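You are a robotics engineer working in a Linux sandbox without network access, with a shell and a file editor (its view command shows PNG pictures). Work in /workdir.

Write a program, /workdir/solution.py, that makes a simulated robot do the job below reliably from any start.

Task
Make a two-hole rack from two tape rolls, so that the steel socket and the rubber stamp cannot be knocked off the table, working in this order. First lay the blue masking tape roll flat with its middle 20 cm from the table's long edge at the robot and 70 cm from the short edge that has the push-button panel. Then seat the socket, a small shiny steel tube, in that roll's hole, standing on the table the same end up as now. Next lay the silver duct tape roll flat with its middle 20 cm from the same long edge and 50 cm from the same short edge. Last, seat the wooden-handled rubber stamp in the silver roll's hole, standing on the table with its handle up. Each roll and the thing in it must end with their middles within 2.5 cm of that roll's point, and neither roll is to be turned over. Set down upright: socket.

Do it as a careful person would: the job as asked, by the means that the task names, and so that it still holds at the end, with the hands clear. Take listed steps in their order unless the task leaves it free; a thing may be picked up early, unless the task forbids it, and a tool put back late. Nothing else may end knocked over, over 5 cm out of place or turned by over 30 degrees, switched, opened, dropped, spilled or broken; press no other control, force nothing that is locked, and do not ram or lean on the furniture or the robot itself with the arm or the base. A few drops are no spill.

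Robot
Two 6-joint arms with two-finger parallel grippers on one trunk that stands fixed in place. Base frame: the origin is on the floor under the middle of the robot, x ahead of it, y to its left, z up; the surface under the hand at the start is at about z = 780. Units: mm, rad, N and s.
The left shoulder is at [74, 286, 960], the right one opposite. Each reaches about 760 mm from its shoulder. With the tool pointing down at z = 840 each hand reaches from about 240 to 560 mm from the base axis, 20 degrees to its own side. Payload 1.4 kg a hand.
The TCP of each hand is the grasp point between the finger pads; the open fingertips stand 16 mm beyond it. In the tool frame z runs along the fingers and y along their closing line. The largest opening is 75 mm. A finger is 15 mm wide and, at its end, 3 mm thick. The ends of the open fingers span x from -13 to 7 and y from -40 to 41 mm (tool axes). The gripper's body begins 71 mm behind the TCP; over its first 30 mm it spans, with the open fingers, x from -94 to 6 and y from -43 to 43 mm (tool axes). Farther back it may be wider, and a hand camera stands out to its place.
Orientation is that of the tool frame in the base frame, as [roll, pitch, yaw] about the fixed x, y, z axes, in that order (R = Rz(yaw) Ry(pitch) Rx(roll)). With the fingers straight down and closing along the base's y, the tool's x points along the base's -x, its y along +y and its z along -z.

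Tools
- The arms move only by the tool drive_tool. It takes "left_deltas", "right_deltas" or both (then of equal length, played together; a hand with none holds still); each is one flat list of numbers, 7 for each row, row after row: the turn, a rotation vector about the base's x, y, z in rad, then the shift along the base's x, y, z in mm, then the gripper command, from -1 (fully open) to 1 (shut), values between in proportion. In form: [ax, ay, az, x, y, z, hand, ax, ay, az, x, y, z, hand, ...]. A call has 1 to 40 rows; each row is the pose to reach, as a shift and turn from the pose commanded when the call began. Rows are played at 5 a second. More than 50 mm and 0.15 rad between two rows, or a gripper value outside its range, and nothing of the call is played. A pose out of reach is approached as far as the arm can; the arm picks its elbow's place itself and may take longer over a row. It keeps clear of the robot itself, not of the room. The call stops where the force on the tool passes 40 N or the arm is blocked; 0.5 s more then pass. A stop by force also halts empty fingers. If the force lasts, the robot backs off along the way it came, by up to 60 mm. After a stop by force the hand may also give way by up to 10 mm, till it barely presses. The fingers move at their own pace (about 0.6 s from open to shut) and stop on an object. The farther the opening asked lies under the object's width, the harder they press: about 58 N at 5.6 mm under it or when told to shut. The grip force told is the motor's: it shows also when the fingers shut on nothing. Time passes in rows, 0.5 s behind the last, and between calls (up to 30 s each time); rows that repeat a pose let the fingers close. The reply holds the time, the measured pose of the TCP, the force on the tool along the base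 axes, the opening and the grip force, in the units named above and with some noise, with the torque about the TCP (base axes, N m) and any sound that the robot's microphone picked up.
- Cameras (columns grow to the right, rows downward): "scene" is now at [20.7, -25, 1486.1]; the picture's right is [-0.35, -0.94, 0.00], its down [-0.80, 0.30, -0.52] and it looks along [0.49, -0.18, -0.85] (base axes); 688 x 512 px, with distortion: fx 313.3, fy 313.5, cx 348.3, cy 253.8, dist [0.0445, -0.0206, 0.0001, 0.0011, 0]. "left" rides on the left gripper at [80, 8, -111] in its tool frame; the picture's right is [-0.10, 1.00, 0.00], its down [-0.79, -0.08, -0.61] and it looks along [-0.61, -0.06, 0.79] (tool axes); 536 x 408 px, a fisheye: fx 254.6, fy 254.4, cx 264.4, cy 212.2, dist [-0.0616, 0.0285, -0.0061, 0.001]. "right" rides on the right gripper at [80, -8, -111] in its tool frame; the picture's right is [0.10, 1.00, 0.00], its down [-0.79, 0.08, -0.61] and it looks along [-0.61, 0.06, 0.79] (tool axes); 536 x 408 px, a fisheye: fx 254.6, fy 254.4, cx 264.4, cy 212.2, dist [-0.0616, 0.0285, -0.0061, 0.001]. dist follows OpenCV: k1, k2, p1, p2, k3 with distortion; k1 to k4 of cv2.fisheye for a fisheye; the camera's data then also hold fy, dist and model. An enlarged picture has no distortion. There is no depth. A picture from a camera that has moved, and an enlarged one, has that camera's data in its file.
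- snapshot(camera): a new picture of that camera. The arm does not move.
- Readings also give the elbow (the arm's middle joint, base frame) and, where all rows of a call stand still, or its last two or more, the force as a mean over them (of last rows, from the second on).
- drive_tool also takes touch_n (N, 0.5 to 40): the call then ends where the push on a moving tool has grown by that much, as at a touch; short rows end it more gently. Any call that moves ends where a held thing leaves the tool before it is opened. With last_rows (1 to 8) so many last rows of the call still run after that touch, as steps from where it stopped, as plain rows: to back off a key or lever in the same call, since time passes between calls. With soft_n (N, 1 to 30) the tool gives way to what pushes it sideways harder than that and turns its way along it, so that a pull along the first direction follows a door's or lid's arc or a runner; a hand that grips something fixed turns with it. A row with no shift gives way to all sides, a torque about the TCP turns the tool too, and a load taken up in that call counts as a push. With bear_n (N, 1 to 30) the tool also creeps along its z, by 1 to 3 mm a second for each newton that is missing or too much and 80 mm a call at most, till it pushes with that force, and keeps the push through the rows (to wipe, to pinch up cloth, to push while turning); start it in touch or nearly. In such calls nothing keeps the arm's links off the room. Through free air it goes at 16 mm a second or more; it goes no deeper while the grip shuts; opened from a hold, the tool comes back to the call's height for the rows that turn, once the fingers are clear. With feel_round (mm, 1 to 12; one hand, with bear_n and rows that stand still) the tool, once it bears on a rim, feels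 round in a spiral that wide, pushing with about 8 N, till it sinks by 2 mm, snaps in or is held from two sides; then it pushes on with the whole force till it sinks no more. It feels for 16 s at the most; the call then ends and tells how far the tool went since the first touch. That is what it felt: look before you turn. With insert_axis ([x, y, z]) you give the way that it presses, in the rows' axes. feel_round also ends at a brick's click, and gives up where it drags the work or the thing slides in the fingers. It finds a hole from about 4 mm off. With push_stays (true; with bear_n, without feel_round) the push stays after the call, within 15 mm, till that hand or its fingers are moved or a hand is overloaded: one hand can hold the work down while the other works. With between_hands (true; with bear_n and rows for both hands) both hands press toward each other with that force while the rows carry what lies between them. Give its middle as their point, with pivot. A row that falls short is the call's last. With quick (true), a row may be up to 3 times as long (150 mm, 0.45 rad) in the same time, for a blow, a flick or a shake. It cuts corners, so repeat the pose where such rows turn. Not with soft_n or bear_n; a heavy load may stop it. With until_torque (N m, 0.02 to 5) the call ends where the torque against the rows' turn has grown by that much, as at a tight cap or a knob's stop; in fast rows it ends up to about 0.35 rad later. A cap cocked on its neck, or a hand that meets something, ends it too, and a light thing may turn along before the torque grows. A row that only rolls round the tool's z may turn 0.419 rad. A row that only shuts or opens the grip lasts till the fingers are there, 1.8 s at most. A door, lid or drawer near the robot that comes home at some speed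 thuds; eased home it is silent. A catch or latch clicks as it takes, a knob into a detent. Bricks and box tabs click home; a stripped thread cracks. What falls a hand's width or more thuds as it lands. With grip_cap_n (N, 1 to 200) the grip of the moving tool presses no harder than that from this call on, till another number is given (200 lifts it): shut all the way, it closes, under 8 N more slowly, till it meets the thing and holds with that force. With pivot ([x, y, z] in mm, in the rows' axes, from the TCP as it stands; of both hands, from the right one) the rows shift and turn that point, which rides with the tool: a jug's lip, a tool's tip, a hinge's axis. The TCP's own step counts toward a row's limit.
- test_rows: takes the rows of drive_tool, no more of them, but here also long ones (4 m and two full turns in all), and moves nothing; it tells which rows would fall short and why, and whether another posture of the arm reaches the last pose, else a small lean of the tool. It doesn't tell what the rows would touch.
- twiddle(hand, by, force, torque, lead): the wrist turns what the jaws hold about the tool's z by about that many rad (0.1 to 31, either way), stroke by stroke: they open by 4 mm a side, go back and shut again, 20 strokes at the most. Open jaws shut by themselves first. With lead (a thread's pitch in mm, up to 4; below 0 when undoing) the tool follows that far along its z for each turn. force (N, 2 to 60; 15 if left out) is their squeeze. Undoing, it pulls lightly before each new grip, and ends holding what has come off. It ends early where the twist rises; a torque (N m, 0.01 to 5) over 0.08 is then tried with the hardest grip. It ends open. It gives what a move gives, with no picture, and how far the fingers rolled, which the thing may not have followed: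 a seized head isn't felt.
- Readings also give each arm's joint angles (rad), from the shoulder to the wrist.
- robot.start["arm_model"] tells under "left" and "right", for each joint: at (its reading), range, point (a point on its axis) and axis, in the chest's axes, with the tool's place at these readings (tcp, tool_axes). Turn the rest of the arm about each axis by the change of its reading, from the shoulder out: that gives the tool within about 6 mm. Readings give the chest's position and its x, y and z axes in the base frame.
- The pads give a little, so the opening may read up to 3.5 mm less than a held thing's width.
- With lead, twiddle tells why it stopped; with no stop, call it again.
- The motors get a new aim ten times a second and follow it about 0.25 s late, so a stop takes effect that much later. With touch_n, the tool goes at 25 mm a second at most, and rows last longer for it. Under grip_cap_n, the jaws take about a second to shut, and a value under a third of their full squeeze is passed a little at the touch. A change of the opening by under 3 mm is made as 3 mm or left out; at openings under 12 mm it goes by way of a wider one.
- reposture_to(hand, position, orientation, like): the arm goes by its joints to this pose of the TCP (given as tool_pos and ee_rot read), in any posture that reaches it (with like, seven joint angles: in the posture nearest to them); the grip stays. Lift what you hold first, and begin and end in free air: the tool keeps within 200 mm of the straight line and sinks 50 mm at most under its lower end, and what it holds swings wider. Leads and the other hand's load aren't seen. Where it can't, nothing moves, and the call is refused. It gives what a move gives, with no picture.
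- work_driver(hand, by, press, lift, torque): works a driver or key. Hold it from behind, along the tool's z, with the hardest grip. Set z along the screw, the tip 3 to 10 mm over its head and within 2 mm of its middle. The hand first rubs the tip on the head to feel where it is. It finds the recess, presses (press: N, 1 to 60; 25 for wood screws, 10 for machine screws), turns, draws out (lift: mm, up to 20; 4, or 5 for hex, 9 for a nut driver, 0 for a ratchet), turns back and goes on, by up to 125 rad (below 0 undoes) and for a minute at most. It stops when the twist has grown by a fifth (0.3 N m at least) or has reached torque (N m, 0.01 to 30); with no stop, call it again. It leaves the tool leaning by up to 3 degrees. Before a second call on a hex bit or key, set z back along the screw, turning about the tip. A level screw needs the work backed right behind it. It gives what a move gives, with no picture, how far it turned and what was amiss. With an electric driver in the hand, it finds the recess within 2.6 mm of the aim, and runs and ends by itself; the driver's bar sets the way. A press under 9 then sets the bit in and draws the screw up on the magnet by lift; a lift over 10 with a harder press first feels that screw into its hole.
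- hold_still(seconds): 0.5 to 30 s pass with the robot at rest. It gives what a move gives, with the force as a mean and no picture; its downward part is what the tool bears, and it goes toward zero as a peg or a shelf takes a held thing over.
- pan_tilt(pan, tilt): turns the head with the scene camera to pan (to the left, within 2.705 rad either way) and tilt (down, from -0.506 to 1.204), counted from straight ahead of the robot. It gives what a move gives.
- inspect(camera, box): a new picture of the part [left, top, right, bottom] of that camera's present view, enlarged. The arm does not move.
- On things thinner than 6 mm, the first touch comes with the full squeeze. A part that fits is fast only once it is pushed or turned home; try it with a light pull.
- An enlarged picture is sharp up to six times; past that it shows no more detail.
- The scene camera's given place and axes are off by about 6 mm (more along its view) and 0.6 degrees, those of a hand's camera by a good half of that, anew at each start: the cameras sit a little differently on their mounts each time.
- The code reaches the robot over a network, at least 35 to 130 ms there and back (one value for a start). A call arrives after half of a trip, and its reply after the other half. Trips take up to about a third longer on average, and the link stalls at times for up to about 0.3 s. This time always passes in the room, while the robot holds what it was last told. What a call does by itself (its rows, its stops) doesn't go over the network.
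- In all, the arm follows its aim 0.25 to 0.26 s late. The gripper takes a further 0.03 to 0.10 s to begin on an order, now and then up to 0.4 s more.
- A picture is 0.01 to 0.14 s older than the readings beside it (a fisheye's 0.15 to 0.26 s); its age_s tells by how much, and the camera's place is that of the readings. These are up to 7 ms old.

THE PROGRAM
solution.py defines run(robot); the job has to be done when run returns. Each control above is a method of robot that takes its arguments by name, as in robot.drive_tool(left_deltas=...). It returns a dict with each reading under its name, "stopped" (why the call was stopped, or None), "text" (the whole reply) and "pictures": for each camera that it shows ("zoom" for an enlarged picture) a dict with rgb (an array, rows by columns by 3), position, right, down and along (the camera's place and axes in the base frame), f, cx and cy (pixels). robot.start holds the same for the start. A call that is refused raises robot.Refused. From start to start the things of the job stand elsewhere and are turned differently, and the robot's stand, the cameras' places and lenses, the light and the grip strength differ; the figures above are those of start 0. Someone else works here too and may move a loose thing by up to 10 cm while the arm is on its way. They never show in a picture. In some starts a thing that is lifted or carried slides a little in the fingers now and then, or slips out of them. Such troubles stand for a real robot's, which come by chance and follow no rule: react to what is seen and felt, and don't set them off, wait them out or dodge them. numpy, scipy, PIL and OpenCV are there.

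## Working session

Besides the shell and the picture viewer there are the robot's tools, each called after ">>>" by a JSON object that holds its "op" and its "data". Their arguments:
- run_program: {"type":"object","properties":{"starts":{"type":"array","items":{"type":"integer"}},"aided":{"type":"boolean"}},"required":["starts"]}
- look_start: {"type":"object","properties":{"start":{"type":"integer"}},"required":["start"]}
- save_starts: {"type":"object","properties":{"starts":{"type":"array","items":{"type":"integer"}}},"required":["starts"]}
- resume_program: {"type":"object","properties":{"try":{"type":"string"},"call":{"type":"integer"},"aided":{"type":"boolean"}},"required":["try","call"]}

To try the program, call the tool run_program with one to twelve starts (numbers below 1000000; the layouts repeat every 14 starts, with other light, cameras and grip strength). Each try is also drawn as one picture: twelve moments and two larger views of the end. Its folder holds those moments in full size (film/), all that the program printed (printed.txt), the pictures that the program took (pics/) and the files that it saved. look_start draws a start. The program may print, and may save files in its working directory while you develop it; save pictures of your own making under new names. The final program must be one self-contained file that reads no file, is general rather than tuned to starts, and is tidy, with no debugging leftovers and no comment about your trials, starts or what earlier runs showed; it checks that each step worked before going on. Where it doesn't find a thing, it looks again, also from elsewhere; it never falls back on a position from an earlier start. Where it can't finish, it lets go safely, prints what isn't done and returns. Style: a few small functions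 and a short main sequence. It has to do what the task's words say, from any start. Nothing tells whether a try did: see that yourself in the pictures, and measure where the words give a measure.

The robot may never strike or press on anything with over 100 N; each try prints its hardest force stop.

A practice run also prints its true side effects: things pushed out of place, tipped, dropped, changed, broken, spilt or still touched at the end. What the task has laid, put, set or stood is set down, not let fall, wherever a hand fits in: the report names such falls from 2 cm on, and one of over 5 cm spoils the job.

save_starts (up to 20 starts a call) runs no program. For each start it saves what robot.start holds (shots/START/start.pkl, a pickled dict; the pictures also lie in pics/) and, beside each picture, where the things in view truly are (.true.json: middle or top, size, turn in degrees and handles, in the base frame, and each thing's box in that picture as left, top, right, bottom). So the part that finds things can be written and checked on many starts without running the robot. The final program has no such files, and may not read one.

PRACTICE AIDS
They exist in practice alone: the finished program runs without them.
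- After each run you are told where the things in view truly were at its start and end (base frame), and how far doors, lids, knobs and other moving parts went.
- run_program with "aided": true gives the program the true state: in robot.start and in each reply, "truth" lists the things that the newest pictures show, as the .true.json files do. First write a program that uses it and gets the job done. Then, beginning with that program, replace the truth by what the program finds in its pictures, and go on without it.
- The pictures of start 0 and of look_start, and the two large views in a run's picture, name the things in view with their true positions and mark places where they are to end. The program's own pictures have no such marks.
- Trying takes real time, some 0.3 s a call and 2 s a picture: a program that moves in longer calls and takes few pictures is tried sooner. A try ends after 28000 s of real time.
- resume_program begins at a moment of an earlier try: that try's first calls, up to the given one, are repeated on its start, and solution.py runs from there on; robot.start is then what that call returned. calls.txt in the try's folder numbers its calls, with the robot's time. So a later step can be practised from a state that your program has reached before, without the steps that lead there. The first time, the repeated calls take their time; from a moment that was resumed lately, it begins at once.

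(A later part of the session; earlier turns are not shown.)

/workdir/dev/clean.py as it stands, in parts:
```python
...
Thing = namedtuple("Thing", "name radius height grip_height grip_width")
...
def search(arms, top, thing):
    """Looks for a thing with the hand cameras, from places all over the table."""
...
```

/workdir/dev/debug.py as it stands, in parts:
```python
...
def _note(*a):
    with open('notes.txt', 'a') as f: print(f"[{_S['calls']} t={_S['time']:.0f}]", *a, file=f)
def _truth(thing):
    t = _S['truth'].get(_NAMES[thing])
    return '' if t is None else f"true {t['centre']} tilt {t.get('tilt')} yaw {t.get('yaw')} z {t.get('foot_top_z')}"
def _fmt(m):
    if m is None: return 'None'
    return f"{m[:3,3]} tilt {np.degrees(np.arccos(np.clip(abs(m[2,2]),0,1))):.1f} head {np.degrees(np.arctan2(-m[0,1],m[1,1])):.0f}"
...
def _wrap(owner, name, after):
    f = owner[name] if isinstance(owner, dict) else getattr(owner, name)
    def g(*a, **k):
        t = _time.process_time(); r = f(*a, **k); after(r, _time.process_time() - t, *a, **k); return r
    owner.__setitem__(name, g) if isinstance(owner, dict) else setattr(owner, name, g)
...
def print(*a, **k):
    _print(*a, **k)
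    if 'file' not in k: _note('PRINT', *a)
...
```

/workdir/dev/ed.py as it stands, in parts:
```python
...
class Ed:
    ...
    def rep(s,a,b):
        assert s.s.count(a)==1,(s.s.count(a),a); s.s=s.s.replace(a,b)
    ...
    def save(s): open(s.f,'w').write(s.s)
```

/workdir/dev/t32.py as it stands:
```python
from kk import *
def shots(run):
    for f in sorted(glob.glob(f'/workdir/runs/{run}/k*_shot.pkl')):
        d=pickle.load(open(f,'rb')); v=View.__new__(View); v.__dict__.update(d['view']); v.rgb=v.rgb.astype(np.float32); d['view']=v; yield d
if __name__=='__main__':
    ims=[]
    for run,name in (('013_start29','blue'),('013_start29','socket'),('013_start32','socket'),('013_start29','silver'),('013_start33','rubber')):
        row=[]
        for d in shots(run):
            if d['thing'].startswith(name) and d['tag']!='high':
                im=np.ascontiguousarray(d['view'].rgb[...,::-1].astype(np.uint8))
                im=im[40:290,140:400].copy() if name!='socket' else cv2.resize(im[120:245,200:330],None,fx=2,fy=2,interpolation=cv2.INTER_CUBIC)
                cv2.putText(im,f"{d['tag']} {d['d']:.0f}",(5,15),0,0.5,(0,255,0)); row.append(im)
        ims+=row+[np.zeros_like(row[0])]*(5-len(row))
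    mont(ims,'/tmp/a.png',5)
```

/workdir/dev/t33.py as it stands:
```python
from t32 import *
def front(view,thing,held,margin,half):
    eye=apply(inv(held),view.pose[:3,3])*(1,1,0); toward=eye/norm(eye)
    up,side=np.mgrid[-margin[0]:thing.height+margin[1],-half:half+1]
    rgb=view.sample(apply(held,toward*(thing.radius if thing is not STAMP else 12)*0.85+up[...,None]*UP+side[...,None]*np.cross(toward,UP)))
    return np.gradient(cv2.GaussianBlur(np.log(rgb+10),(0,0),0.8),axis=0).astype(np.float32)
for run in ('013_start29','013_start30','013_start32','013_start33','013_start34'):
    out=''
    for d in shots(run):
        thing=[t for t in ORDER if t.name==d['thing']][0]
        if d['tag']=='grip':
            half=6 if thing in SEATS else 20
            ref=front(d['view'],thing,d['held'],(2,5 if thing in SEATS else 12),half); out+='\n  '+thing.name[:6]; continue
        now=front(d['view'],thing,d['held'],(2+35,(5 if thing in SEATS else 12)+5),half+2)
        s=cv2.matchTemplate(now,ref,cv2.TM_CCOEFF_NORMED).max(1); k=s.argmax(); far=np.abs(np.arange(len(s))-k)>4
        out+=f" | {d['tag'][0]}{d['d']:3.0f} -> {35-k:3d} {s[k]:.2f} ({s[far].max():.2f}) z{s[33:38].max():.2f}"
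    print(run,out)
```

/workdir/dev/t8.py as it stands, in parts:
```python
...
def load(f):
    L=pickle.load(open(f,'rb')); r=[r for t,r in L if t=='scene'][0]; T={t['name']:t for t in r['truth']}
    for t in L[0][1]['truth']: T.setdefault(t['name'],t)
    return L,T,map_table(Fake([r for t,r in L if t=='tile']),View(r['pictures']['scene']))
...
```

```bash
cd /workdir; grep -h "SIDE.*stamp" runs/014_*/notes.txt runs/015_*/notes.txt | python3 -c "
import sys,re
for l in sys.stdin:
    m=re.search(r'zero (\S+) best (\S+) at (\S+) tool \[(.*?)\] true \[(.*?)\] tilt (\d+)',l)
    if m:
        t=[float(x) for x in m[4].split()]; c=[float(x) for x in m[5].split(',')]
        print(m[1],m[2],m[3],'dz %.0f'%(c[2]-t[2]),'tilt',m[6])
"; python3 dev/slides.py 015 | grep -i rubber
```

```text
0.92 0.92 0 dz -24 tilt 1
0.93 0.93 0 dz -24 tilt 1
0.95 0.95 0 dz -23 tilt 1
0.37 0.37 1 dz -23 tilt 1
0.90 0.90 0 dz -22 tilt 0
0.86 0.86 0 dz -23 tilt 2
0.62 0.62 0 dz -24 tilt 1
0.26 0.26 -2 dz -23 tilt 1
0.78 0.78 0 dz -23 tilt 1
0.77 0.77 0 dz -24 tilt 1
0.80 0.80 0 dz -23 tilt 2
0.42 0.42 1 dz -23 tilt 1
0.93 0.93 0 dz -24 tilt 0
0.91 0.91 0 dz -24 tilt 0
0.95 0.95 0 dz -23 tilt 1
0.30 0.30 0 dz -22 tilt 0
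0.85 0.85 0 dz -25 tilt 0
0.84 0.84 0 dz -25 tilt 0
0.60 0.60 0 dz -27 tilt 1
0.34 0.34 -1 dz -25 tilt 1
0.93 0.93 0 dz -23 tilt 0
0.87 0.87 0 dz -24 tilt 0
0.94 0.94 0 dz -24 tilt 1
0.54 0.54 0 dz -23 tilt 1
0.77 0.77 0 dz -23 tilt 0
0.85 0.85 0 dz -24 tilt 1
0.88 0.88 0 dz -24 tilt 2
0.24 0.24 -1 dz -22 tilt 1
0.95 0.95 0 dz -22 tilt 0
0.83 0.83 0 dz -22 tilt 1
0.76 0.76 0 dz -22 tilt 1
0.80 0.80 0 dz -20 tilt 0
0.91 0.91 0 dz -22 tilt 0
0.77 0.77 0 dz -22 tilt 0
0.60 0.60 0 dz -22 tilt 0
0.69 0.69 0 dz -23 tilt 0
0.83 0.83 0 dz -21 tilt 0
0.85 0.85 0 dz -22 tilt 1
0.71 0.76 3 dz -28 tilt 4
0.68 0.73 3 dz -28 tilt 3
0.56 0.67 3 dz -30 tilt 4
0.46 0.59 3 dz -26 tilt 2
0.51 0.62 3 dz -28 tilt 3
0.46 0.59 3 dz -28 tilt 3
0.80 0.80 0 dz -26 tilt 0
0.83 0.83 0 dz -26 tilt 0
0.77 0.77 0 dz -25 tilt 1
0.98 0.98 0 dz -23 tilt 0
0.90 0.90 0 dz -22 tilt 0
0.88 0.88 0 dz -23 tilt 1
0.90 0.90 0 dz -23 tilt 0
0.73 0.73 0 dz -24 tilt 0
0.66 0.66 0 dz -22 tilt 1
0.73 0.73 0 dz -23 tilt 0
0.75 0.75 0 dz -24 tilt 0
0.59 0.59 0 dz -24 tilt 1
0.58 0.58 0 dz -23 tilt 1
0.84 0.84 0 dz -23 tilt 1
0.73 0.73 0 dz -22 tilt 0
0.71 0.71 1 dz -22 tilt 1
0.68 0.68 0 dz -24 tilt 0
0.85 0.85 0 dz -23 tilt 1
0.96 0.96 0 dz -24 tilt 1
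0.84 0.84 0 dz -24 tilt 1
0.86 0.86 0 dz -23 tilt 1
0.77 0.77 0 dz -20 tilt 1
0.74 0.74 0 dz -20 tilt 0
0.78 0.78 0 dz -20 tilt 1
   rubber s l64 lift  74 dz -23.0 -23.0 -21.0 tilt 2 w 30.0 29.8 low [0] | The rack is complete.
   rubber s l45 lift  73 dz -23.0 -23.0 -21.0 tilt 1 w 29.8 29.8 low [-1] | The rack is complete.
   rubber s r52 lift  71 dz -23.0 -23.0 -22.0 tilt 2 w 29.9 29.9 low [0] | The rack is complete.
   rubber s l58 lift  65 dz -29.0 -30.0 -25.0 tilt 6 w 29.9 29.9 low [42, 43, 47, 3] | The rack is complete.
   rubber s r64 lift  71 dz -26.0 -26.0 -23.0 tilt 2 w 29.8 29.8 low [-1] | The rack is complete.
   rubber s l35 lift  73 dz -24.0 -23.0 -20.0 tilt 1 w 29.4 29.4 low [-2] | The rack is complete.
   rubber s l58 lift  73 dz -25.0 -24.0 -21.0 tilt 2 w 29.8 29.8 low [-1] | The rack is complete.
   rubber s r52 lift  68 dz -24.0 -25.0 -21.0 tilt 1 w 29.7 29.7 low [-2] | The rack is complete.
   rubber s l52 lift  74 dz -25.0 -23.0 -22.0 tilt 1 w 29.3 29.3 low [-1] | The rack is complete.
   rubber s l52 lift  72 dz -24.0 -24.0 -20.0 tilt 2 w 29.6 29.4 low [-1] | The rack is complete.
   rubber s l64 lift  75 dz -25.0 -25.0 -22.0 tilt 2 w 29.2 29.2 low [-1] | The rack is complete.
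   rubber s l45 lift  69 dz -21.0 -21.0 -19.0 tilt 1 w 29.7 29.5 low [-2] | The rack is complete.
```

```bash
cd /workdir; for f in runs/014_*/notes.txt runs/015_*/notes.txt; do grep -H "SIDE" $f; done | python3 -c "
import sys,re
for l in sys.stdin:
    m=re.search(r'runs/(\S+?)/.*SIDE (k\d+) (.*) zero (\S+) best (\S+) at (\S+) tool \[(.*?)\] true \[(.*?)\] tilt (\d+)',l)
    if m:
        t=[float(x) for x in m[7].split()]; c=[float(x) for x in m[8].split(',')]
        if abs(int(m[6]))>=2 or int(m[9])>=3: print(m[1],m[2],m[3][:8],m[4],m[5],m[6],'dz %.0f'%(c[2]-t[2]),'tilt',m[9])
"
```

```text
014_start27 k25 silver d 0.94 0.94 0 dz -9 tilt 3
014_start31 k34 rubber s 0.26 0.26 -2 dz -23 tilt 1
014_start38 k23 silver d 0.94 0.94 0 dz -10 tilt 3
014_start39 k05 blue mas 0.06 0.30 24 dz -31 tilt 2
014_start39 k06 blue mas 0.06 0.29 24 dz -31 tilt 2
014_start40 k40 blue mas 0.89 0.89 0 dz -8 tilt 3
014_start40 k43 blue mas 0.98 0.98 0 dz -8 tilt 3
014_start40 k56 blue mas 0.84 0.84 0 dz -9 tilt 3
014_start40 k59 blue mas 0.98 0.98 0 dz -7 tilt 3
014_start40 k72 blue mas 0.86 0.86 0 dz -9 tilt 3
014_start40 k73 blue mas 0.86 0.86 0 dz -8 tilt 3
014_start40 k75 blue mas 0.98 0.98 0 dz -7 tilt 4
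014_start40 k91 blue mas 0.98 0.98 0 dz -7 tilt 3
014_start41 k23 silver d 0.06 0.82 8 dz -19 tilt 2
014_start41 k25 silver d -0.01 0.88 8 dz -17 tilt 3
014_start43 k22 silver d 0.94 0.94 0 dz -9 tilt 3
014_start43 k23 silver d 0.94 0.94 0 dz -9 tilt 3
014_start43 k25 silver d 0.97 0.97 0 dz -7 tilt 3
014_start44 k22 silver d 0.85 0.85 0 dz -7 tilt 3
014_start44 k23 silver d 0.81 0.81 0 dz -8 tilt 3
014_start44 k25 silver d 0.91 0.91 0 dz -7 tilt 4
014_start46 k06 blue mas 0.84 0.84 1 dz -12 tilt 3
014_start46 k08 blue mas 0.91 0.91 1 dz -8 tilt 3
014_start46 k15 socket 0.50 0.50 0 dz -3 tilt 3
014_start46 k17 socket 0.20 0.62 9 dz -6 tilt 1
014_start46 k23 silver d 0.94 0.94 0 dz -10 tilt 3
015_start39 k06 blue mas -0.05 0.76 17 dz -29 tilt 7
015_start39 k07 blue mas -0.05 0.76 17 dz -29 tilt 7
015_start39 k08 blue mas -0.05 0.76 17 dz -29 tilt 7
015_start39 k16 blue mas 0.67 0.83 3 dz -10 tilt 5
015_start39 k34 silver d -0.06 0.58 24 dz -36 tilt 1
015_start39 k35 silver d -0.06 0.58 24 dz -36 tilt 1
015_start39 k36 silver d -0.06 0.58 24 dz -36 tilt 1
015_start40 k22 silver d 0.95 0.95 0 dz -7 tilt 3
015_start40 k23 silver d 0.85 0.85 0 dz -9 tilt 3
015_start46 k31 rubber s 0.71 0.76 3 dz -28 tilt 4
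015_start46 k32 rubber s 0.68 0.73 3 dz -28 tilt 3
015_start46 k33 rubber s 0.56 0.67 3 dz -30 tilt 4
015_start46 k35 rubber s 0.46 0.59 3 dz -26 tilt 2
015_start46 k37 rubber s 0.51 0.62 3 dz -28 tilt 3
015_start46 k39 rubber s 0.46 0.59 3 dz -28 tilt 3
015_start48 k16 socket -0.04 0.75 5 dz -17 tilt 6
015_start48 k17 socket -0.02 0.75 5 dz -19 tilt 6
015_start48 k18 socket -0.04 0.64 5 dz -19 tilt 7
015_start48 k26 silver d 0.59 0.92 4 dz -17 tilt 3
015_start49 k23 silver d 0.93 0.93 0 dz -10 tilt 3
015_start50 k25 silver d 0.95 0.95 0 dz -8 tilt 3
015_start50 k26 silver d 0.94 0.94 0 dz -10 tilt 3
015_start51 k07 blue mas 0.13 0.69 5 dz -11 tilt 7
015_start51 k23 silver d 0.60 0.60 1 dz -12 tilt 7
```

```bash
cd /workdir/dev; python3 t33.py 2>&1 | tail -40; cd ..; python3 dev/t33.py 2>&1 | tail -40
```

```text
013_start29 
  blue m | l  0 ->   0 0.80 (0.28) z0.80 | l  6 ->   5 0.74 (0.27) z0.13 | l 14 ->  13 0.66 (0.26) z0.15 | l 19 ->  16 0.62 (0.27) z0.04
  socket | l  0 ->   0 0.91 (0.82) z0.91 | h  0 ->   0 0.88 (0.80) z0.88 | l  7 ->   6 0.90 (0.78) z-0.18 | l 14 ->   9 0.87 (0.80) z-0.15 | l 21 ->  33 0.86 (0.23) z0.17
  silver | l  0 ->   0 0.95 (0.52) z0.95 | l  8 ->   8 0.88 (0.53) z0.02 | l 15 ->  14 0.66 (0.52) z0.03 | l 20 ->  16 0.46 (0.41) z0.02
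  rubber | l  0 ->   0 0.74 (0.17) z0.74 | h  0 ->   0 0.91 (0.17) z0.91 | l  7 ->   6 0.52 (0.18) z0.18 | l 12 ->   9 0.62 (0.26) z0.26
013_start30 
  blue m | l  0 ->   0 0.78 (0.13) z0.78 | l  9 ->   7 0.67 (0.16) z0.05 | l 15 ->  12 0.61 (0.18) z0.03 | l 22 ->  18 0.60 (0.17) z-0.12
  socket | l  0 ->   0 0.87 (0.81) z0.87 | h  0 ->  28 0.81 (0.80) z0.80 | l  7 ->   6 0.88 (0.79) z0.28 | l 13 ->  11 0.88 (0.74) z-0.42 | l 18 ->  16 0.80 (0.21) z-0.04
  silver | l  0 ->   0 0.96 (0.10) z0.96 | l  7 ->   6 0.77 (0.11) z0.03 | l 15 ->  10 0.55 (0.13) z-0.05 | l 20 ->  12 0.48 (0.16) z-0.05
  rubber | l  0 ->   0 0.91 (0.11) z0.91 | h  0 ->   0 0.71 (0.14) z0.71 | l  8 ->   6 0.87 (0.13) z-0.09 | l 12 ->  11 0.85 (0.12) z0.03
013_start32 
  blue m | l  0 ->   0 0.92 (0.23) z0.92 | l  8 ->   6 0.88 (0.24) z0.11 | l 16 ->  11 0.86 (0.27) z-0.05 | l 20 ->  14 0.87 (0.27) z-0.07
  socket | l  0 ->   1 0.66 (0.45) z0.66 | h  0 ->   1 0.62 (0.43) z0.62 | l  7 ->   7 0.79 (0.48) z-0.00 | l 12 ->  11 0.71 (0.50) z0.00 | l 22 ->  17 0.83 (0.20) z0.06
  silver | l  0 ->   0 0.96 (0.26) z0.96 | l  8 ->   6 0.87 (0.34) z0.16 | l 16 ->  13 0.85 (0.31) z0.05 | l 21 ->  17 0.54 (0.27) z-0.03
  rubber | l  0 ->   0 0.86 (0.17) z0.86 | h  0 ->   0 0.78 (0.17) z0.78 | l  7 ->   4 0.64 (0.20) z-0.01 | l 10 ->   7 0.84 (0.21) z0.16
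013_start33 
  blue m | l  0 ->   0 0.90 (0.23) z0.90 | l  9 ->   7 0.84 (0.18) z0.01 | l 15 ->  14 0.83 (0.13) z-0.08 | l 22 ->  20 0.84 (0.03) z-0.12
  socket | l  0 ->   0 0.94 (0.74) z0.94 | h  0 ->   0 0.90 (0.76) z0.90 | l  8 ->   6 0.92 (0.82) z-0.38 | l 14 ->  12 0.88 (0.56) z0.16 | l 20 ->  16 0.88 (0.16) z0.16
  silver | l  0 ->   0 0.96 (0.05) z0.96 | l  7 ->   6 0.87 (0.04) z0.05 | l 14 ->  12 0.80 (0.05) z0.02 | l 22 ->  18 0.80 (0.27) z-0.02
  rubber | l  0 ->   0 0.83 (0.28) z0.83 | h  0 ->   0 0.78 (0.26) z0.78 | l  6 ->   5 0.67 (0.28) z0.13 | l 10 ->   9 0.52 (0.38) z0.38
013_start34 
  blue m | l  0 ->   0 0.82 (0.25) z0.82 | l  6 ->   6 0.76 (0.26) z0.03 | l 13 ->  12 0.72 (0.27) z0.16 | l 22 ->  24 0.71 (0.18) z-0.12
  socket | l  0 ->   0 0.95 (0.48) z0.95 | h  0 ->   0 0.92 (0.44) z0.92 | l  8 ->   6 0.92 (0.52) z0.07 | l 16 ->  14 0.89 (0.59) z0.12 | l 25 ->   1 0.18 (0.13) z0.18
  silver | l  0 ->   0 0.93 (0.30) z0.93 | l  8 ->   6 0.63 (0.25) z0.07 | l 16 ->  10 0.55 (0.38) z0.03 | l 19 ->  11 0.49 (0.41) z0.00
  rubber | l  0 ->   0 0.91 (0.15) z0.91 | h  0 ->   0 0.90 (0.17) z0.90 | l  8 ->   5 0.89 (0.15) z0.06 | l 10 ->   4 0.53 (0.41) z0.05
013_start29 
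  blue m | l  0 ->   0 0.80 (0.28) z0.80 | l  6 ->   5 0.74 (0.27) z0.13 | l 14 ->  13 0.66 (0.26) z0.15 | l 19 ->  16 0.62 (0.27) z0.04
  socket | l  0 ->   0 0.91 (0.82) z0.91 | h  0 ->   0 0.88 (0.80) z0.88 | l  7 ->   6 0.90 (0.78) z-0.18 | l 14 ->   9 0.87 (0.80) z-0.15 | l 21 ->  33 0.86 (0.23) z0.17
  silver | l  0 ->   0 0.95 (0.52) z0.95 | l  8 ->   8 0.88 (0.53) z0.02 | l 15 ->  14 0.66 (0.52) z0.03 | l 20 ->  16 0.46 (0.41) z0.02
  rubber | l  0 ->   0 0.74 (0.17) z0.74 | h  0 ->   0 0.91 (0.17) z0.91 | l  7 ->   6 0.52 (0.18) z0.18 | l 12 ->   9 0.62 (0.26) z0.26
013_start30 
  blue m | l  0 ->   0 0.78 (0.13) z0.78 | l  9 ->   7 0.67 (0.16) z0.05 | l 15 ->  12 0.61 (0.18) z0.03 | l 22 ->  18 0.60 (0.17) z-0.12
  socket | l  0 ->   0 0.87 (0.81) z0.87 | h  0 ->  28 0.81 (0.80) z0.80 | l  7 ->   6 0.88 (0.79) z0.28 | l 13 ->  11 0.88 (0.74) z-0.42 | l 18 ->  16 0.80 (0.21) z-0.04
  silver | l  0 ->   0 0.96 (0.10) z0.96 | l  7 ->   6 0.77 (0.11) z0.03 | l 15 ->  10 0.55 (0.13) z-0.05 | l 20 ->  12 0.48 (0.16) z-0.05
  rubber | l  0 ->   0 0.91 (0.11) z0.91 | h  0 ->   0 0.71 (0.14) z0.71 | l  8 ->   6 0.87 (0.13) z-0.09 | l 12 ->  11 0.85 (0.12) z0.03
013_start32 
  blue m | l  0 ->   0 0.92 (0.23) z0.92 | l  8 ->   6 0.88 (0.24) z0.11 | l 16 ->  11 0.86 (0.27) z-0.05 | l 20 ->  14 0.87 (0.27) z-0.07
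  socket | l  0 ->   1 0.66 (0.45) z0.66 | h  0 ->   1 0.62 (0.43) z0.62 | l  7 ->   7 0.79 (0.48) z-0.00 | l 12 ->  11 0.71 (0.50) z0.00 | l 22 ->  17 0.83 (0.20) z0.06
  silver | l  0 ->   0 0.96 (0.26) z0.96 | l  8 ->   6 0.87 (0.34) z0.16 | l 16 ->  13 0.85 (0.31) z0.05 | l 21 ->  17 0.54 (0.27) z-0.03
  rubber | l  0 ->   0 0.86 (0.17) z0.86 | h  0 ->   0 0.78 (0.17) z0.78 | l  7 ->   4 0.64 (0.20) z-0.01 | l 10 ->   7 0.84 (0.21) z0.16
013_start33 
  blue m | l  0 ->   0 0.90 (0.23) z0.90 | l  9 ->   7 0.84 (0.18) z0.01 | l 15 ->  14 0.83 (0.13) z-0.08 | l 22 ->  20 0.84 (0.03) z-0.12
  socket | l  0 ->   0 0.94 (0.74) z0.94 | h  0 ->   0 0.90 (0.76) z0.90 | l  8 ->   6 0.92 (0.82) z-0.38 | l 14 ->  12 0.88 (0.56) z0.16 | l 20 ->  16 0.88 (0.16) z0.16
  silver | l  0 ->   0 0.96 (0.05) z0.96 | l  7 ->   6 0.87 (0.04) z0.05 | l 14 ->  12 0.80 (0.05) z0.02 | l 22 ->  18 0.80 (0.27) z-0.02
  rubber | l  0 ->   0 0.83 (0.28) z0.83 | h  0 ->   0 0.78 (0.26) z0.78 | l  6 ->   5 0.67 (0.28) z0.13 | l 10 ->   9 0.52 (0.38) z0.38
013_start34 
  blue m | l  0 ->   0 0.82 (0.25) z0.82 | l  6 ->   6 0.76 (0.26) z0.03 | l 13 ->  12 0.72 (0.27) z0.16 | l 22 ->  24 0.71 (0.18) z-0.12
  socket | l  0 ->   0 0.95 (0.48) z0.95 | h  0 ->   0 0.92 (0.44) z0.92 | l  8 ->   6 0.92 (0.52) z0.07 | l 16 ->  14 0.89 (0.59) z0.12 | l 25 ->   1 0.18 (0.13) z0.18
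  silver | l  0 ->   0 0.93 (0.30) z0.93 | l  8 ->   6 0.63 (0.25) z0.07 | l 16 ->  10 0.55 (0.38) z0.03 | l 19 ->  11 0.49 (0.41) z0.00
  rubber | l  0 ->   0 0.91 (0.15) z0.91 | h  0 ->   0 0.90 (0.17) z0.90 | l  8 ->   5 0.89 (0.15) z0.06 | l 10 ->   4 0.53 (0.41) z0.05
```

```bash
cd /workdir; cat runs/01[1-5]_*/printed.txt | sed 's/[0-9.]\+/N/g' | sort | uniq -c | sort -rn | head -30; cat dev/ed.py; cat dev/make.sh
```

```text
     43 The rack is completeN
      8 the blue masking tape roll is no longer where it was
      8   File "solutionNpy", line N, in run
      5 
      4 the socket is no longer where it was
      4 Traceback (most recent call last):
      4 IndexError: list index out of range
      4   File "solutionNpy", line N, in move
      4   File "solutionNpy", line N, in g
      4   File "solutionNpy", line N, in do_step
      4   File "solutionNpy", line N, in carry
      4   File "solutionNpy", line N, in bring
      4   File "solutionNpy", line N, in _after_follow
      4     ~~~~~~~~~~^^^^^^^^^^^^^^^^^^^^^^^^^^^^^^^^^^^^^^^^^^^^^^^^^^^^^^
      4     ~~~~~~~^^^^^^^^^^^^^^^^^^^^^^^^
      4     ~~~~~^^^^^^^^^^^^^^^^^^^^^^
      4     ~~~~^^^^^^^^^^^^^^^^^^^^^^^^^^^^^^^^
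      4     try: _run(_Robot(robot))
      4     t = _timeNprocess_time(); r = f(*a, **k); after(r, _timeNprocess_time() - t, *a, **k); return r
      4     move(arms, scene, thing, goal, roll)
      4     e = between(targets[-N], armNtool)
      4     do_step(arms, scene, undone[N])
      4     carry(load, scene, setting)
      4     armNfollow([loadNover(tool, CLEARANCE) for tool in path[N:low]])
      4          ~~~~^^^^^^^^^^^^^^^
      4                 ~~~~~~~^^^^
      4                                               ~~~~~^^^^^^^^^^^^^^^^^^^^^^^^^^^^^^^^^^^^^^
      3     ~~~~~^^^^^^^^^^^^^^^^^^^^^^^^^^^^^^^^^^
      3     bring(load, scene, setting, goal, roll)
      2 the silver duct tape roll is no longer where it was
import re
class Ed:
    def __init__(s,f='/workdir/dev/clean.py'): s.f=f; s.s=open(f).read()
    def rep(s,a,b):
        assert s.s.count(a)==1,(s.s.count(a),a); s.s=s.s.replace(a,b)
    def fn(s,name,new):
        m=re.search(r'^def '+name+r'\(.*?\n(?=\n\n\S|\Z)',s.s,re.S|re.M)
        s.s=s.s[:m.start()]+(new.strip('\n')+'\n' if new else '')+s.s[m.end()+(0 if new else 2):]
    def meth(s,name,new):
        m=re.search(r'^    def '+name+r'\(.*?\n(?=\n    (def|@)|\n\n\S|\Z)',s.s,re.S|re.M)
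        s.s=s.s[:m.start()]+new.strip('\n')+'\n'+s.s[m.end():]
    def save(s): open(s.f,'w').write(s.s)
cd /workdir; cat dev/clean.py dev/debug.py > solution.py; python3 -c "import solution"
```

```bash
cd /workdir/dev; cp clean.py clean_v5.py; python3 - <<'E'
from ed import Ed
e=Ed()
e.rep('''Thing = namedtuple("Thing", "name radius height grip_height grip_width")
BLUE = Thing("blue masking tape roll", 56, 25, 21, 18)
SILVER = Thing("silver duct tape roll", 57.5, 48, 34, 19.5)
SOCKET = Thing("socket", 9.2, 28, 22, 18)
STAMP = Thing("rubber stamp", 33, 78, 61, 31)
''','''Thing = namedtuple("Thing", "name radius height grip_height grip_width most_slide")
BLUE = Thing("blue masking tape roll", 56, 25, 21, 18, 8)
SILVER = Thing("silver duct tape roll", 57.5, 48, 34, 19.5, 8)
SOCKET = Thing("socket", 9.2, 28, 22, 18, 8)
STAMP = Thing("rubber stamp", 33, 78, 61, 31, 3)
''')
e.rep('''        self.slid = 0 if likeness[:5].max() > 0.5 else 1.2 * max(0, likeness.argmax() - 2)
''','''        self.slid = 1.2 * max(0, (likeness - 0.01 * np.arange(len(likeness))).argmax() - 2)
''')
e.rep('''    """Lifts a thing off the table. One that slides down to the fingertips has to be gripped anew."""''','''    """Lifts a thing off the table. One that slides too far in the fingers has to be gripped anew."""''')
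e.rep("if load.slid > 8:","if load.slid > load.thing.most_slide:")
e.save()
E
cd /workdir; cat > dev/t34.py <<'E'
import glob,pickle,re,cv2,numpy as np,sys
for run in sorted(glob.glob('runs/01[45]_*')):
    ref=None
    for f in sorted(glob.glob(run+'/k*_side.pkl'),key=lambda f:int(re.search(r'k(\d+)_',f)[1])):
        d=pickle.load(open(f,'rb'))
        if not d['below']: ref=d['strip']; continue
        s=cv2.matchTemplate(d['strip'],ref,cv2.TM_CCOEFF_NORMED).max(1)[::-1]
        old=0 if s[:5].max()>0.5 else max(0,s.argmax()-2)
        new=[max(0,(s-p*np.arange(len(s))).argmax()-2) for p in (0.005,0.01)]
        if old or any(new): print(run[5:],f[-12:-9],d['thing'][:6],'old',old,'new',new,'best %.2f zero %.2f'%(s.max(),s[:5].max()))
E
python3 dev/t34.py
```

```text
014_start27 k34 rubber old 1 new [np.int64(1), 0] best 0.37 zero 0.37
014_start38 k34 rubber old 1 new [np.int64(1), 0] best 0.42 zero 0.42
014_start39 k05 blue m old 24 new [np.int64(24), 0] best 0.30 zero 0.06
014_start39 k06 blue m old 24 new [np.int64(24), 0] best 0.29 zero 0.06
014_start41 k23 silver old 8 new [np.int64(8), np.int64(8)] best 0.82 zero 0.06
014_start41 k25 silver old 8 new [np.int64(8), np.int64(8)] best 0.88 zero -0.01
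014_start46 k05 blue m old 0 new [np.int64(1), np.int64(1)] best 0.84 zero 0.84
014_start46 k06 blue m old 0 new [np.int64(1), np.int64(1)] best 0.84 zero 0.84
014_start46 k08 blue m old 0 new [np.int64(1), np.int64(1)] best 0.91 zero 0.91
014_start46 k17 socket old 9 new [np.int64(9), np.int64(9)] best 0.62 zero 0.20
015_start39 k06 blue m old 17 new [np.int64(17), np.int64(16)] best 0.76 zero -0.05
015_start39 k07 blue m old 17 new [np.int64(17), np.int64(16)] best 0.76 zero -0.05
015_start39 k08 blue m old 17 new [np.int64(16), np.int64(16)] best 0.76 zero -0.05
015_start39 k16 blue m old 0 new [np.int64(3), np.int64(3)] best 0.83 zero 0.67
015_start39 k34 silver old 24 new [np.int64(24), np.int64(24)] best 0.58 zero -0.06
015_start39 k35 silver old 24 new [np.int64(24), np.int64(24)] best 0.58 zero -0.06
015_start39 k36 silver old 24 new [np.int64(24), np.int64(24)] best 0.58 zero -0.06
015_start46 k31 rubber old 0 new [np.int64(3), np.int64(3)] best 0.76 zero 0.71
015_start46 k32 rubber old 0 new [np.int64(3), np.int64(3)] best 0.73 zero 0.68
015_start46 k33 rubber old 0 new [np.int64(3), np.int64(3)] best 0.67 zero 0.56
015_start46 k35 rubber old 3 new [np.int64(3), np.int64(3)] best 0.59 zero 0.46
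015_start46 k37 rubber old 0 new [np.int64(3), np.int64(3)] best 0.62 zero 0.51
015_start46 k39 rubber old 3 new [np.int64(3), np.int64(3)] best 0.59 zero 0.46
015_start48 k16 socket old 5 new [np.int64(5), np.int64(5)] best 0.75 zero -0.04
015_start48 k17 socket old 5 new [np.int64(5), np.int64(5)] best 0.75 zero -0.02
015_start48 k18 socket old 5 new [np.int64(5), np.int64(5)] best 0.64 zero -0.04
015_start48 k26 silver old 0 new [np.int64(4), np.int64(4)] best 0.92 zero 0.59
015_start49 k13 socket old 0 new [np.int64(1), np.int64(1)] best 0.84 zero 0.84
015_start49 k14 socket old 0 new [np.int64(1), np.int64(1)] best 0.83 zero 0.83
015_start49 k15 socket old 0 new [np.int64(1), 0] best 0.71 zero 0.71
015_start51 k07 blue m old 5 new [np.int64(5), np.int64(5)] best 0.69 zero 0.13
015_start51 k23 silver old 0 new [np.int64(1), np.int64(1)] best 0.60 zero 0.60
015_start52 k29 rubber old 0 new [np.int64(1), np.int64(1)] best 0.71 zero 0.71
```

```bash
cd /workdir; sed -i 's/likeness - 0.01 \* np.arange/likeness - 0.005 * np.arange/' dev/clean.py; cat > dev/hook_search.py <<'E'

_blanked = set()
_do_step = do_step
def do_step(arms, scene, thing):
    if thing not in _blanked:
        _blanked.add(thing); _note('BLANK', thing.name, _fmt(scene.places[thing])); scene.places[thing] = None
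    _do_step(arms, scene, thing)
_wrap(_G, 'search', lambda r, dt, arms, top, thing: _note('SEARCHED', thing.name, _fmt(r), _truth(thing)))
E
cat dev/clean.py dev/debug.py dev/hook_search.py > solution.py; python3 -c "import solution"; grep -n "0.005" dev/clean.py
```

```text
648:        self.slid = 1.2 * max(0, (likeness - 0.005 * np.arange(len(likeness))).argmax() - 2)
```

>>> {"op": "run_program", "data": {"starts": [0,3,5,8], "aided": true}}

```text
start 0: the program ran to its end; ended at 464 s after 258 calls; force stops 0; side effects: none; picture: runs/016_start0/film.png
truly, at the start (base frame, mm): masking tape middle [338.0, -340.0, 792.0], turned -30.0 degrees; white table front strip top [385.0, -350.0, 780.0], turned -90.0 degrees; socket middle [293.0, -210.0, 794.0], turned -99.0 degrees; duct tape middle [346.0, 151.0, 804.0], turned 148.0 degrees; rubber stamp middle [681.0, -128.0, 819.0], turned -90.0 degrees; white box middle [610.0, -369.0, 837.0], turned -86.0 degrees; kitchen scale tare button middle [584.0, 175.0, 799.0], slid to -0.0 (shut 0.0, open 2.0)
truly, at the end (base frame, mm): masking tape middle [463.0, -178.0, 792.0], turned -4.0 degrees; white table front strip top [385.0, -350.0, 780.0], turned -90.0 degrees; socket middle [467.0, -176.0, 794.0], turned -100.0 degrees; duct tape middle [456.0, 21.0, 804.0], turned 143.0 degrees; rubber stamp middle [459.0, 23.0, 819.0], turned -81.0 degrees
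truly, parts that move: kitchen scale tare button slides from 0 (shut) to 2 (open) mm: -0 at the start, -0 to -0 on the way, -0 at the end; belt start button slides from 0 (shut) to 4 (open) mm: -0 at the start, -0 to -0 on the way, -0 at the end; belt stop button slides from 0 (shut) to 4 (open) mm: -0 at the start, -0 to -0 on the way, -0 at the end; belt reset button slides from 0 (shut) to 4 (open) mm: -0 at the start, -0 to -0 on the way, -0 at the end; belt direction switch turns from 0 (shut) to 90 (open) degrees: 0 at the start, 0 to 0 on the way, 0 at the end
the left hand does not get to its place
the rubber stamp is no longer where it was
The rack is complete.

start 3: the program ran to its end; ended at 409 s after 227 calls; force stops 0; side effects: none; picture: runs/016_start3/film.png
truly, at the start (base frame, mm): masking tape middle [435.0, -252.0, 792.0], turned 76.0 degrees; white table front strip top [435.0, -300.0, 780.0], turned -90.0 degrees; socket middle [415.0, 59.0, 794.0], turned 28.0 degrees; duct tape middle [435.0, 231.0, 804.0], turned -73.0 degrees; rubber stamp middle [701.0, -88.0, 819.0], turned -90.0 degrees; white box middle [680.0, -450.0, 837.0], turned -97.0 degrees
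truly, at the end (base frame, mm): masking tape middle [509.0, -132.0, 792.0], turned 94.0 degrees; white table front strip top [435.0, -300.0, 780.0], turned -90.0 degrees; socket middle [512.0, -131.0, 794.0], turned 6.0 degrees; duct tape middle [504.0, 67.0, 804.0], turned -91.0 degrees; rubber stamp middle [509.0, 72.0, 819.0], turned -39.0 degrees
truly, parts that move: kitchen scale tare button slides from 0 (shut) to 2 (open) mm: -0 at the start, -0 to -0 on the way, -0 at the end; belt start button slides from 0 (shut) to 4 (open) mm: -0 at the start, -0 to -0 on the way, -0 at the end; belt stop button slides from 0 (shut) to 4 (open) mm: -0 at the start, -0 to -0 on the way, -0 at the end; belt reset button slides from 0 (shut) to 4 (open) mm: -0 at the start, -0 to -0 on the way, -0 at the end
The rack is complete.

start 5: the program ran to its end; ended at 474 s after 272 calls; force stops 0; side effects: none; picture: runs/016_start5/film.png
truly, at the start (base frame, mm): masking tape middle [507.0, -202.0, 792.0], turned 17.0 degrees; white table front strip top [485.0, -350.0, 780.0], turned -90.0 degrees; socket middle [488.0, -62.0, 794.0], turned -61.0 degrees; duct tape middle [461.0, 192.0, 804.0], turned 130.0 degrees; rubber stamp middle [697.0, -33.0, 819.0], turned -90.0 degrees
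truly, at the end (base frame, mm): masking tape middle [560.0, -181.0, 792.0], turned 29.0 degrees; white table front strip top [485.0, -350.0, 780.0], turned -90.0 degrees; socket middle [562.0, -181.0, 794.0], turned -76.0 degrees; duct tape middle [558.0, 18.0, 804.0], turned 119.0 degrees; rubber stamp middle [564.0, 20.0, 819.0], turned -80.0 degrees
truly, parts that move: kitchen scale tare button slides from 0 (shut) to 2 (open) mm: -0 at the start, -0 to -0 on the way, -0 at the end; belt start button slides from 0 (shut) to 4 (open) mm: -0 at the start, -0 to -0 on the way, -0 at the end; belt stop button slides from 0 (shut) to 4 (open) mm: -0 at the start, -0 to -0 on the way, -0 at the end; belt reset button slides from 0 (shut) to 4 (open) mm: -0 at the start, -0 to -0 on the way, -0 at the end; belt direction switch turns from 0 (shut) to 90 (open) degrees: 0 at the start, 0 to 0 on the way, 0 at the end
the blue masking tape roll is no longer where it was
the socket is no longer where it was
The rack is complete.

start 8: the program ran to its end; ended at 422 s after 238 calls; force stops 0; side effects: none; picture: runs/016_start8/film.png
truly, at the start (base frame, mm): masking tape middle [482.0, -258.0, 792.0], turned 112.0 degrees; white table front strip top [435.0, -350.0, 780.0], turned -90.0 degrees; socket middle [333.0, -87.0, 794.0], turned 131.0 degrees; duct tape middle [419.0, 164.0, 804.0], turned -179.0 degrees; rubber stamp middle [672.0, -120.0, 819.0], turned -90.0 degrees
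truly, at the end (base frame, mm): masking tape middle [510.0, -183.0, 792.0], turned 122.0 degrees; white table front strip top [435.0, -350.0, 780.0], turned -90.0 degrees; socket middle [514.0, -185.0, 794.0], turned 112.0 degrees; duct tape middle [506.0, 18.0, 804.0], turned 171.0 degrees; rubber stamp middle [511.0, 22.0, 819.0], turned -57.0 degrees
truly, parts that move: belt start button slides from 0 (shut) to 4 (open) mm: -0 at the start, -0 to -0 on the way, -0 at the end; kitchen scale tare button slides from 0 (shut) to 2 (open) mm: -0 at the start, -0 to -0 on the way, -0 at the end; belt stop button slides from 0 (shut) to 4 (open) mm: -0 at the start, -0 to -0 on the way, -0 at the end; belt reset button slides from 0 (shut) to 4 (open) mm: -0 at the start, -0 to -0 on the way, -0 at the end; belt direction switch turns from 0 (shut) to 90 (open) degrees: 0 at the start, 0 to 0 on the way, 0 at the end
the socket is no longer where it was
The rack is complete.
```

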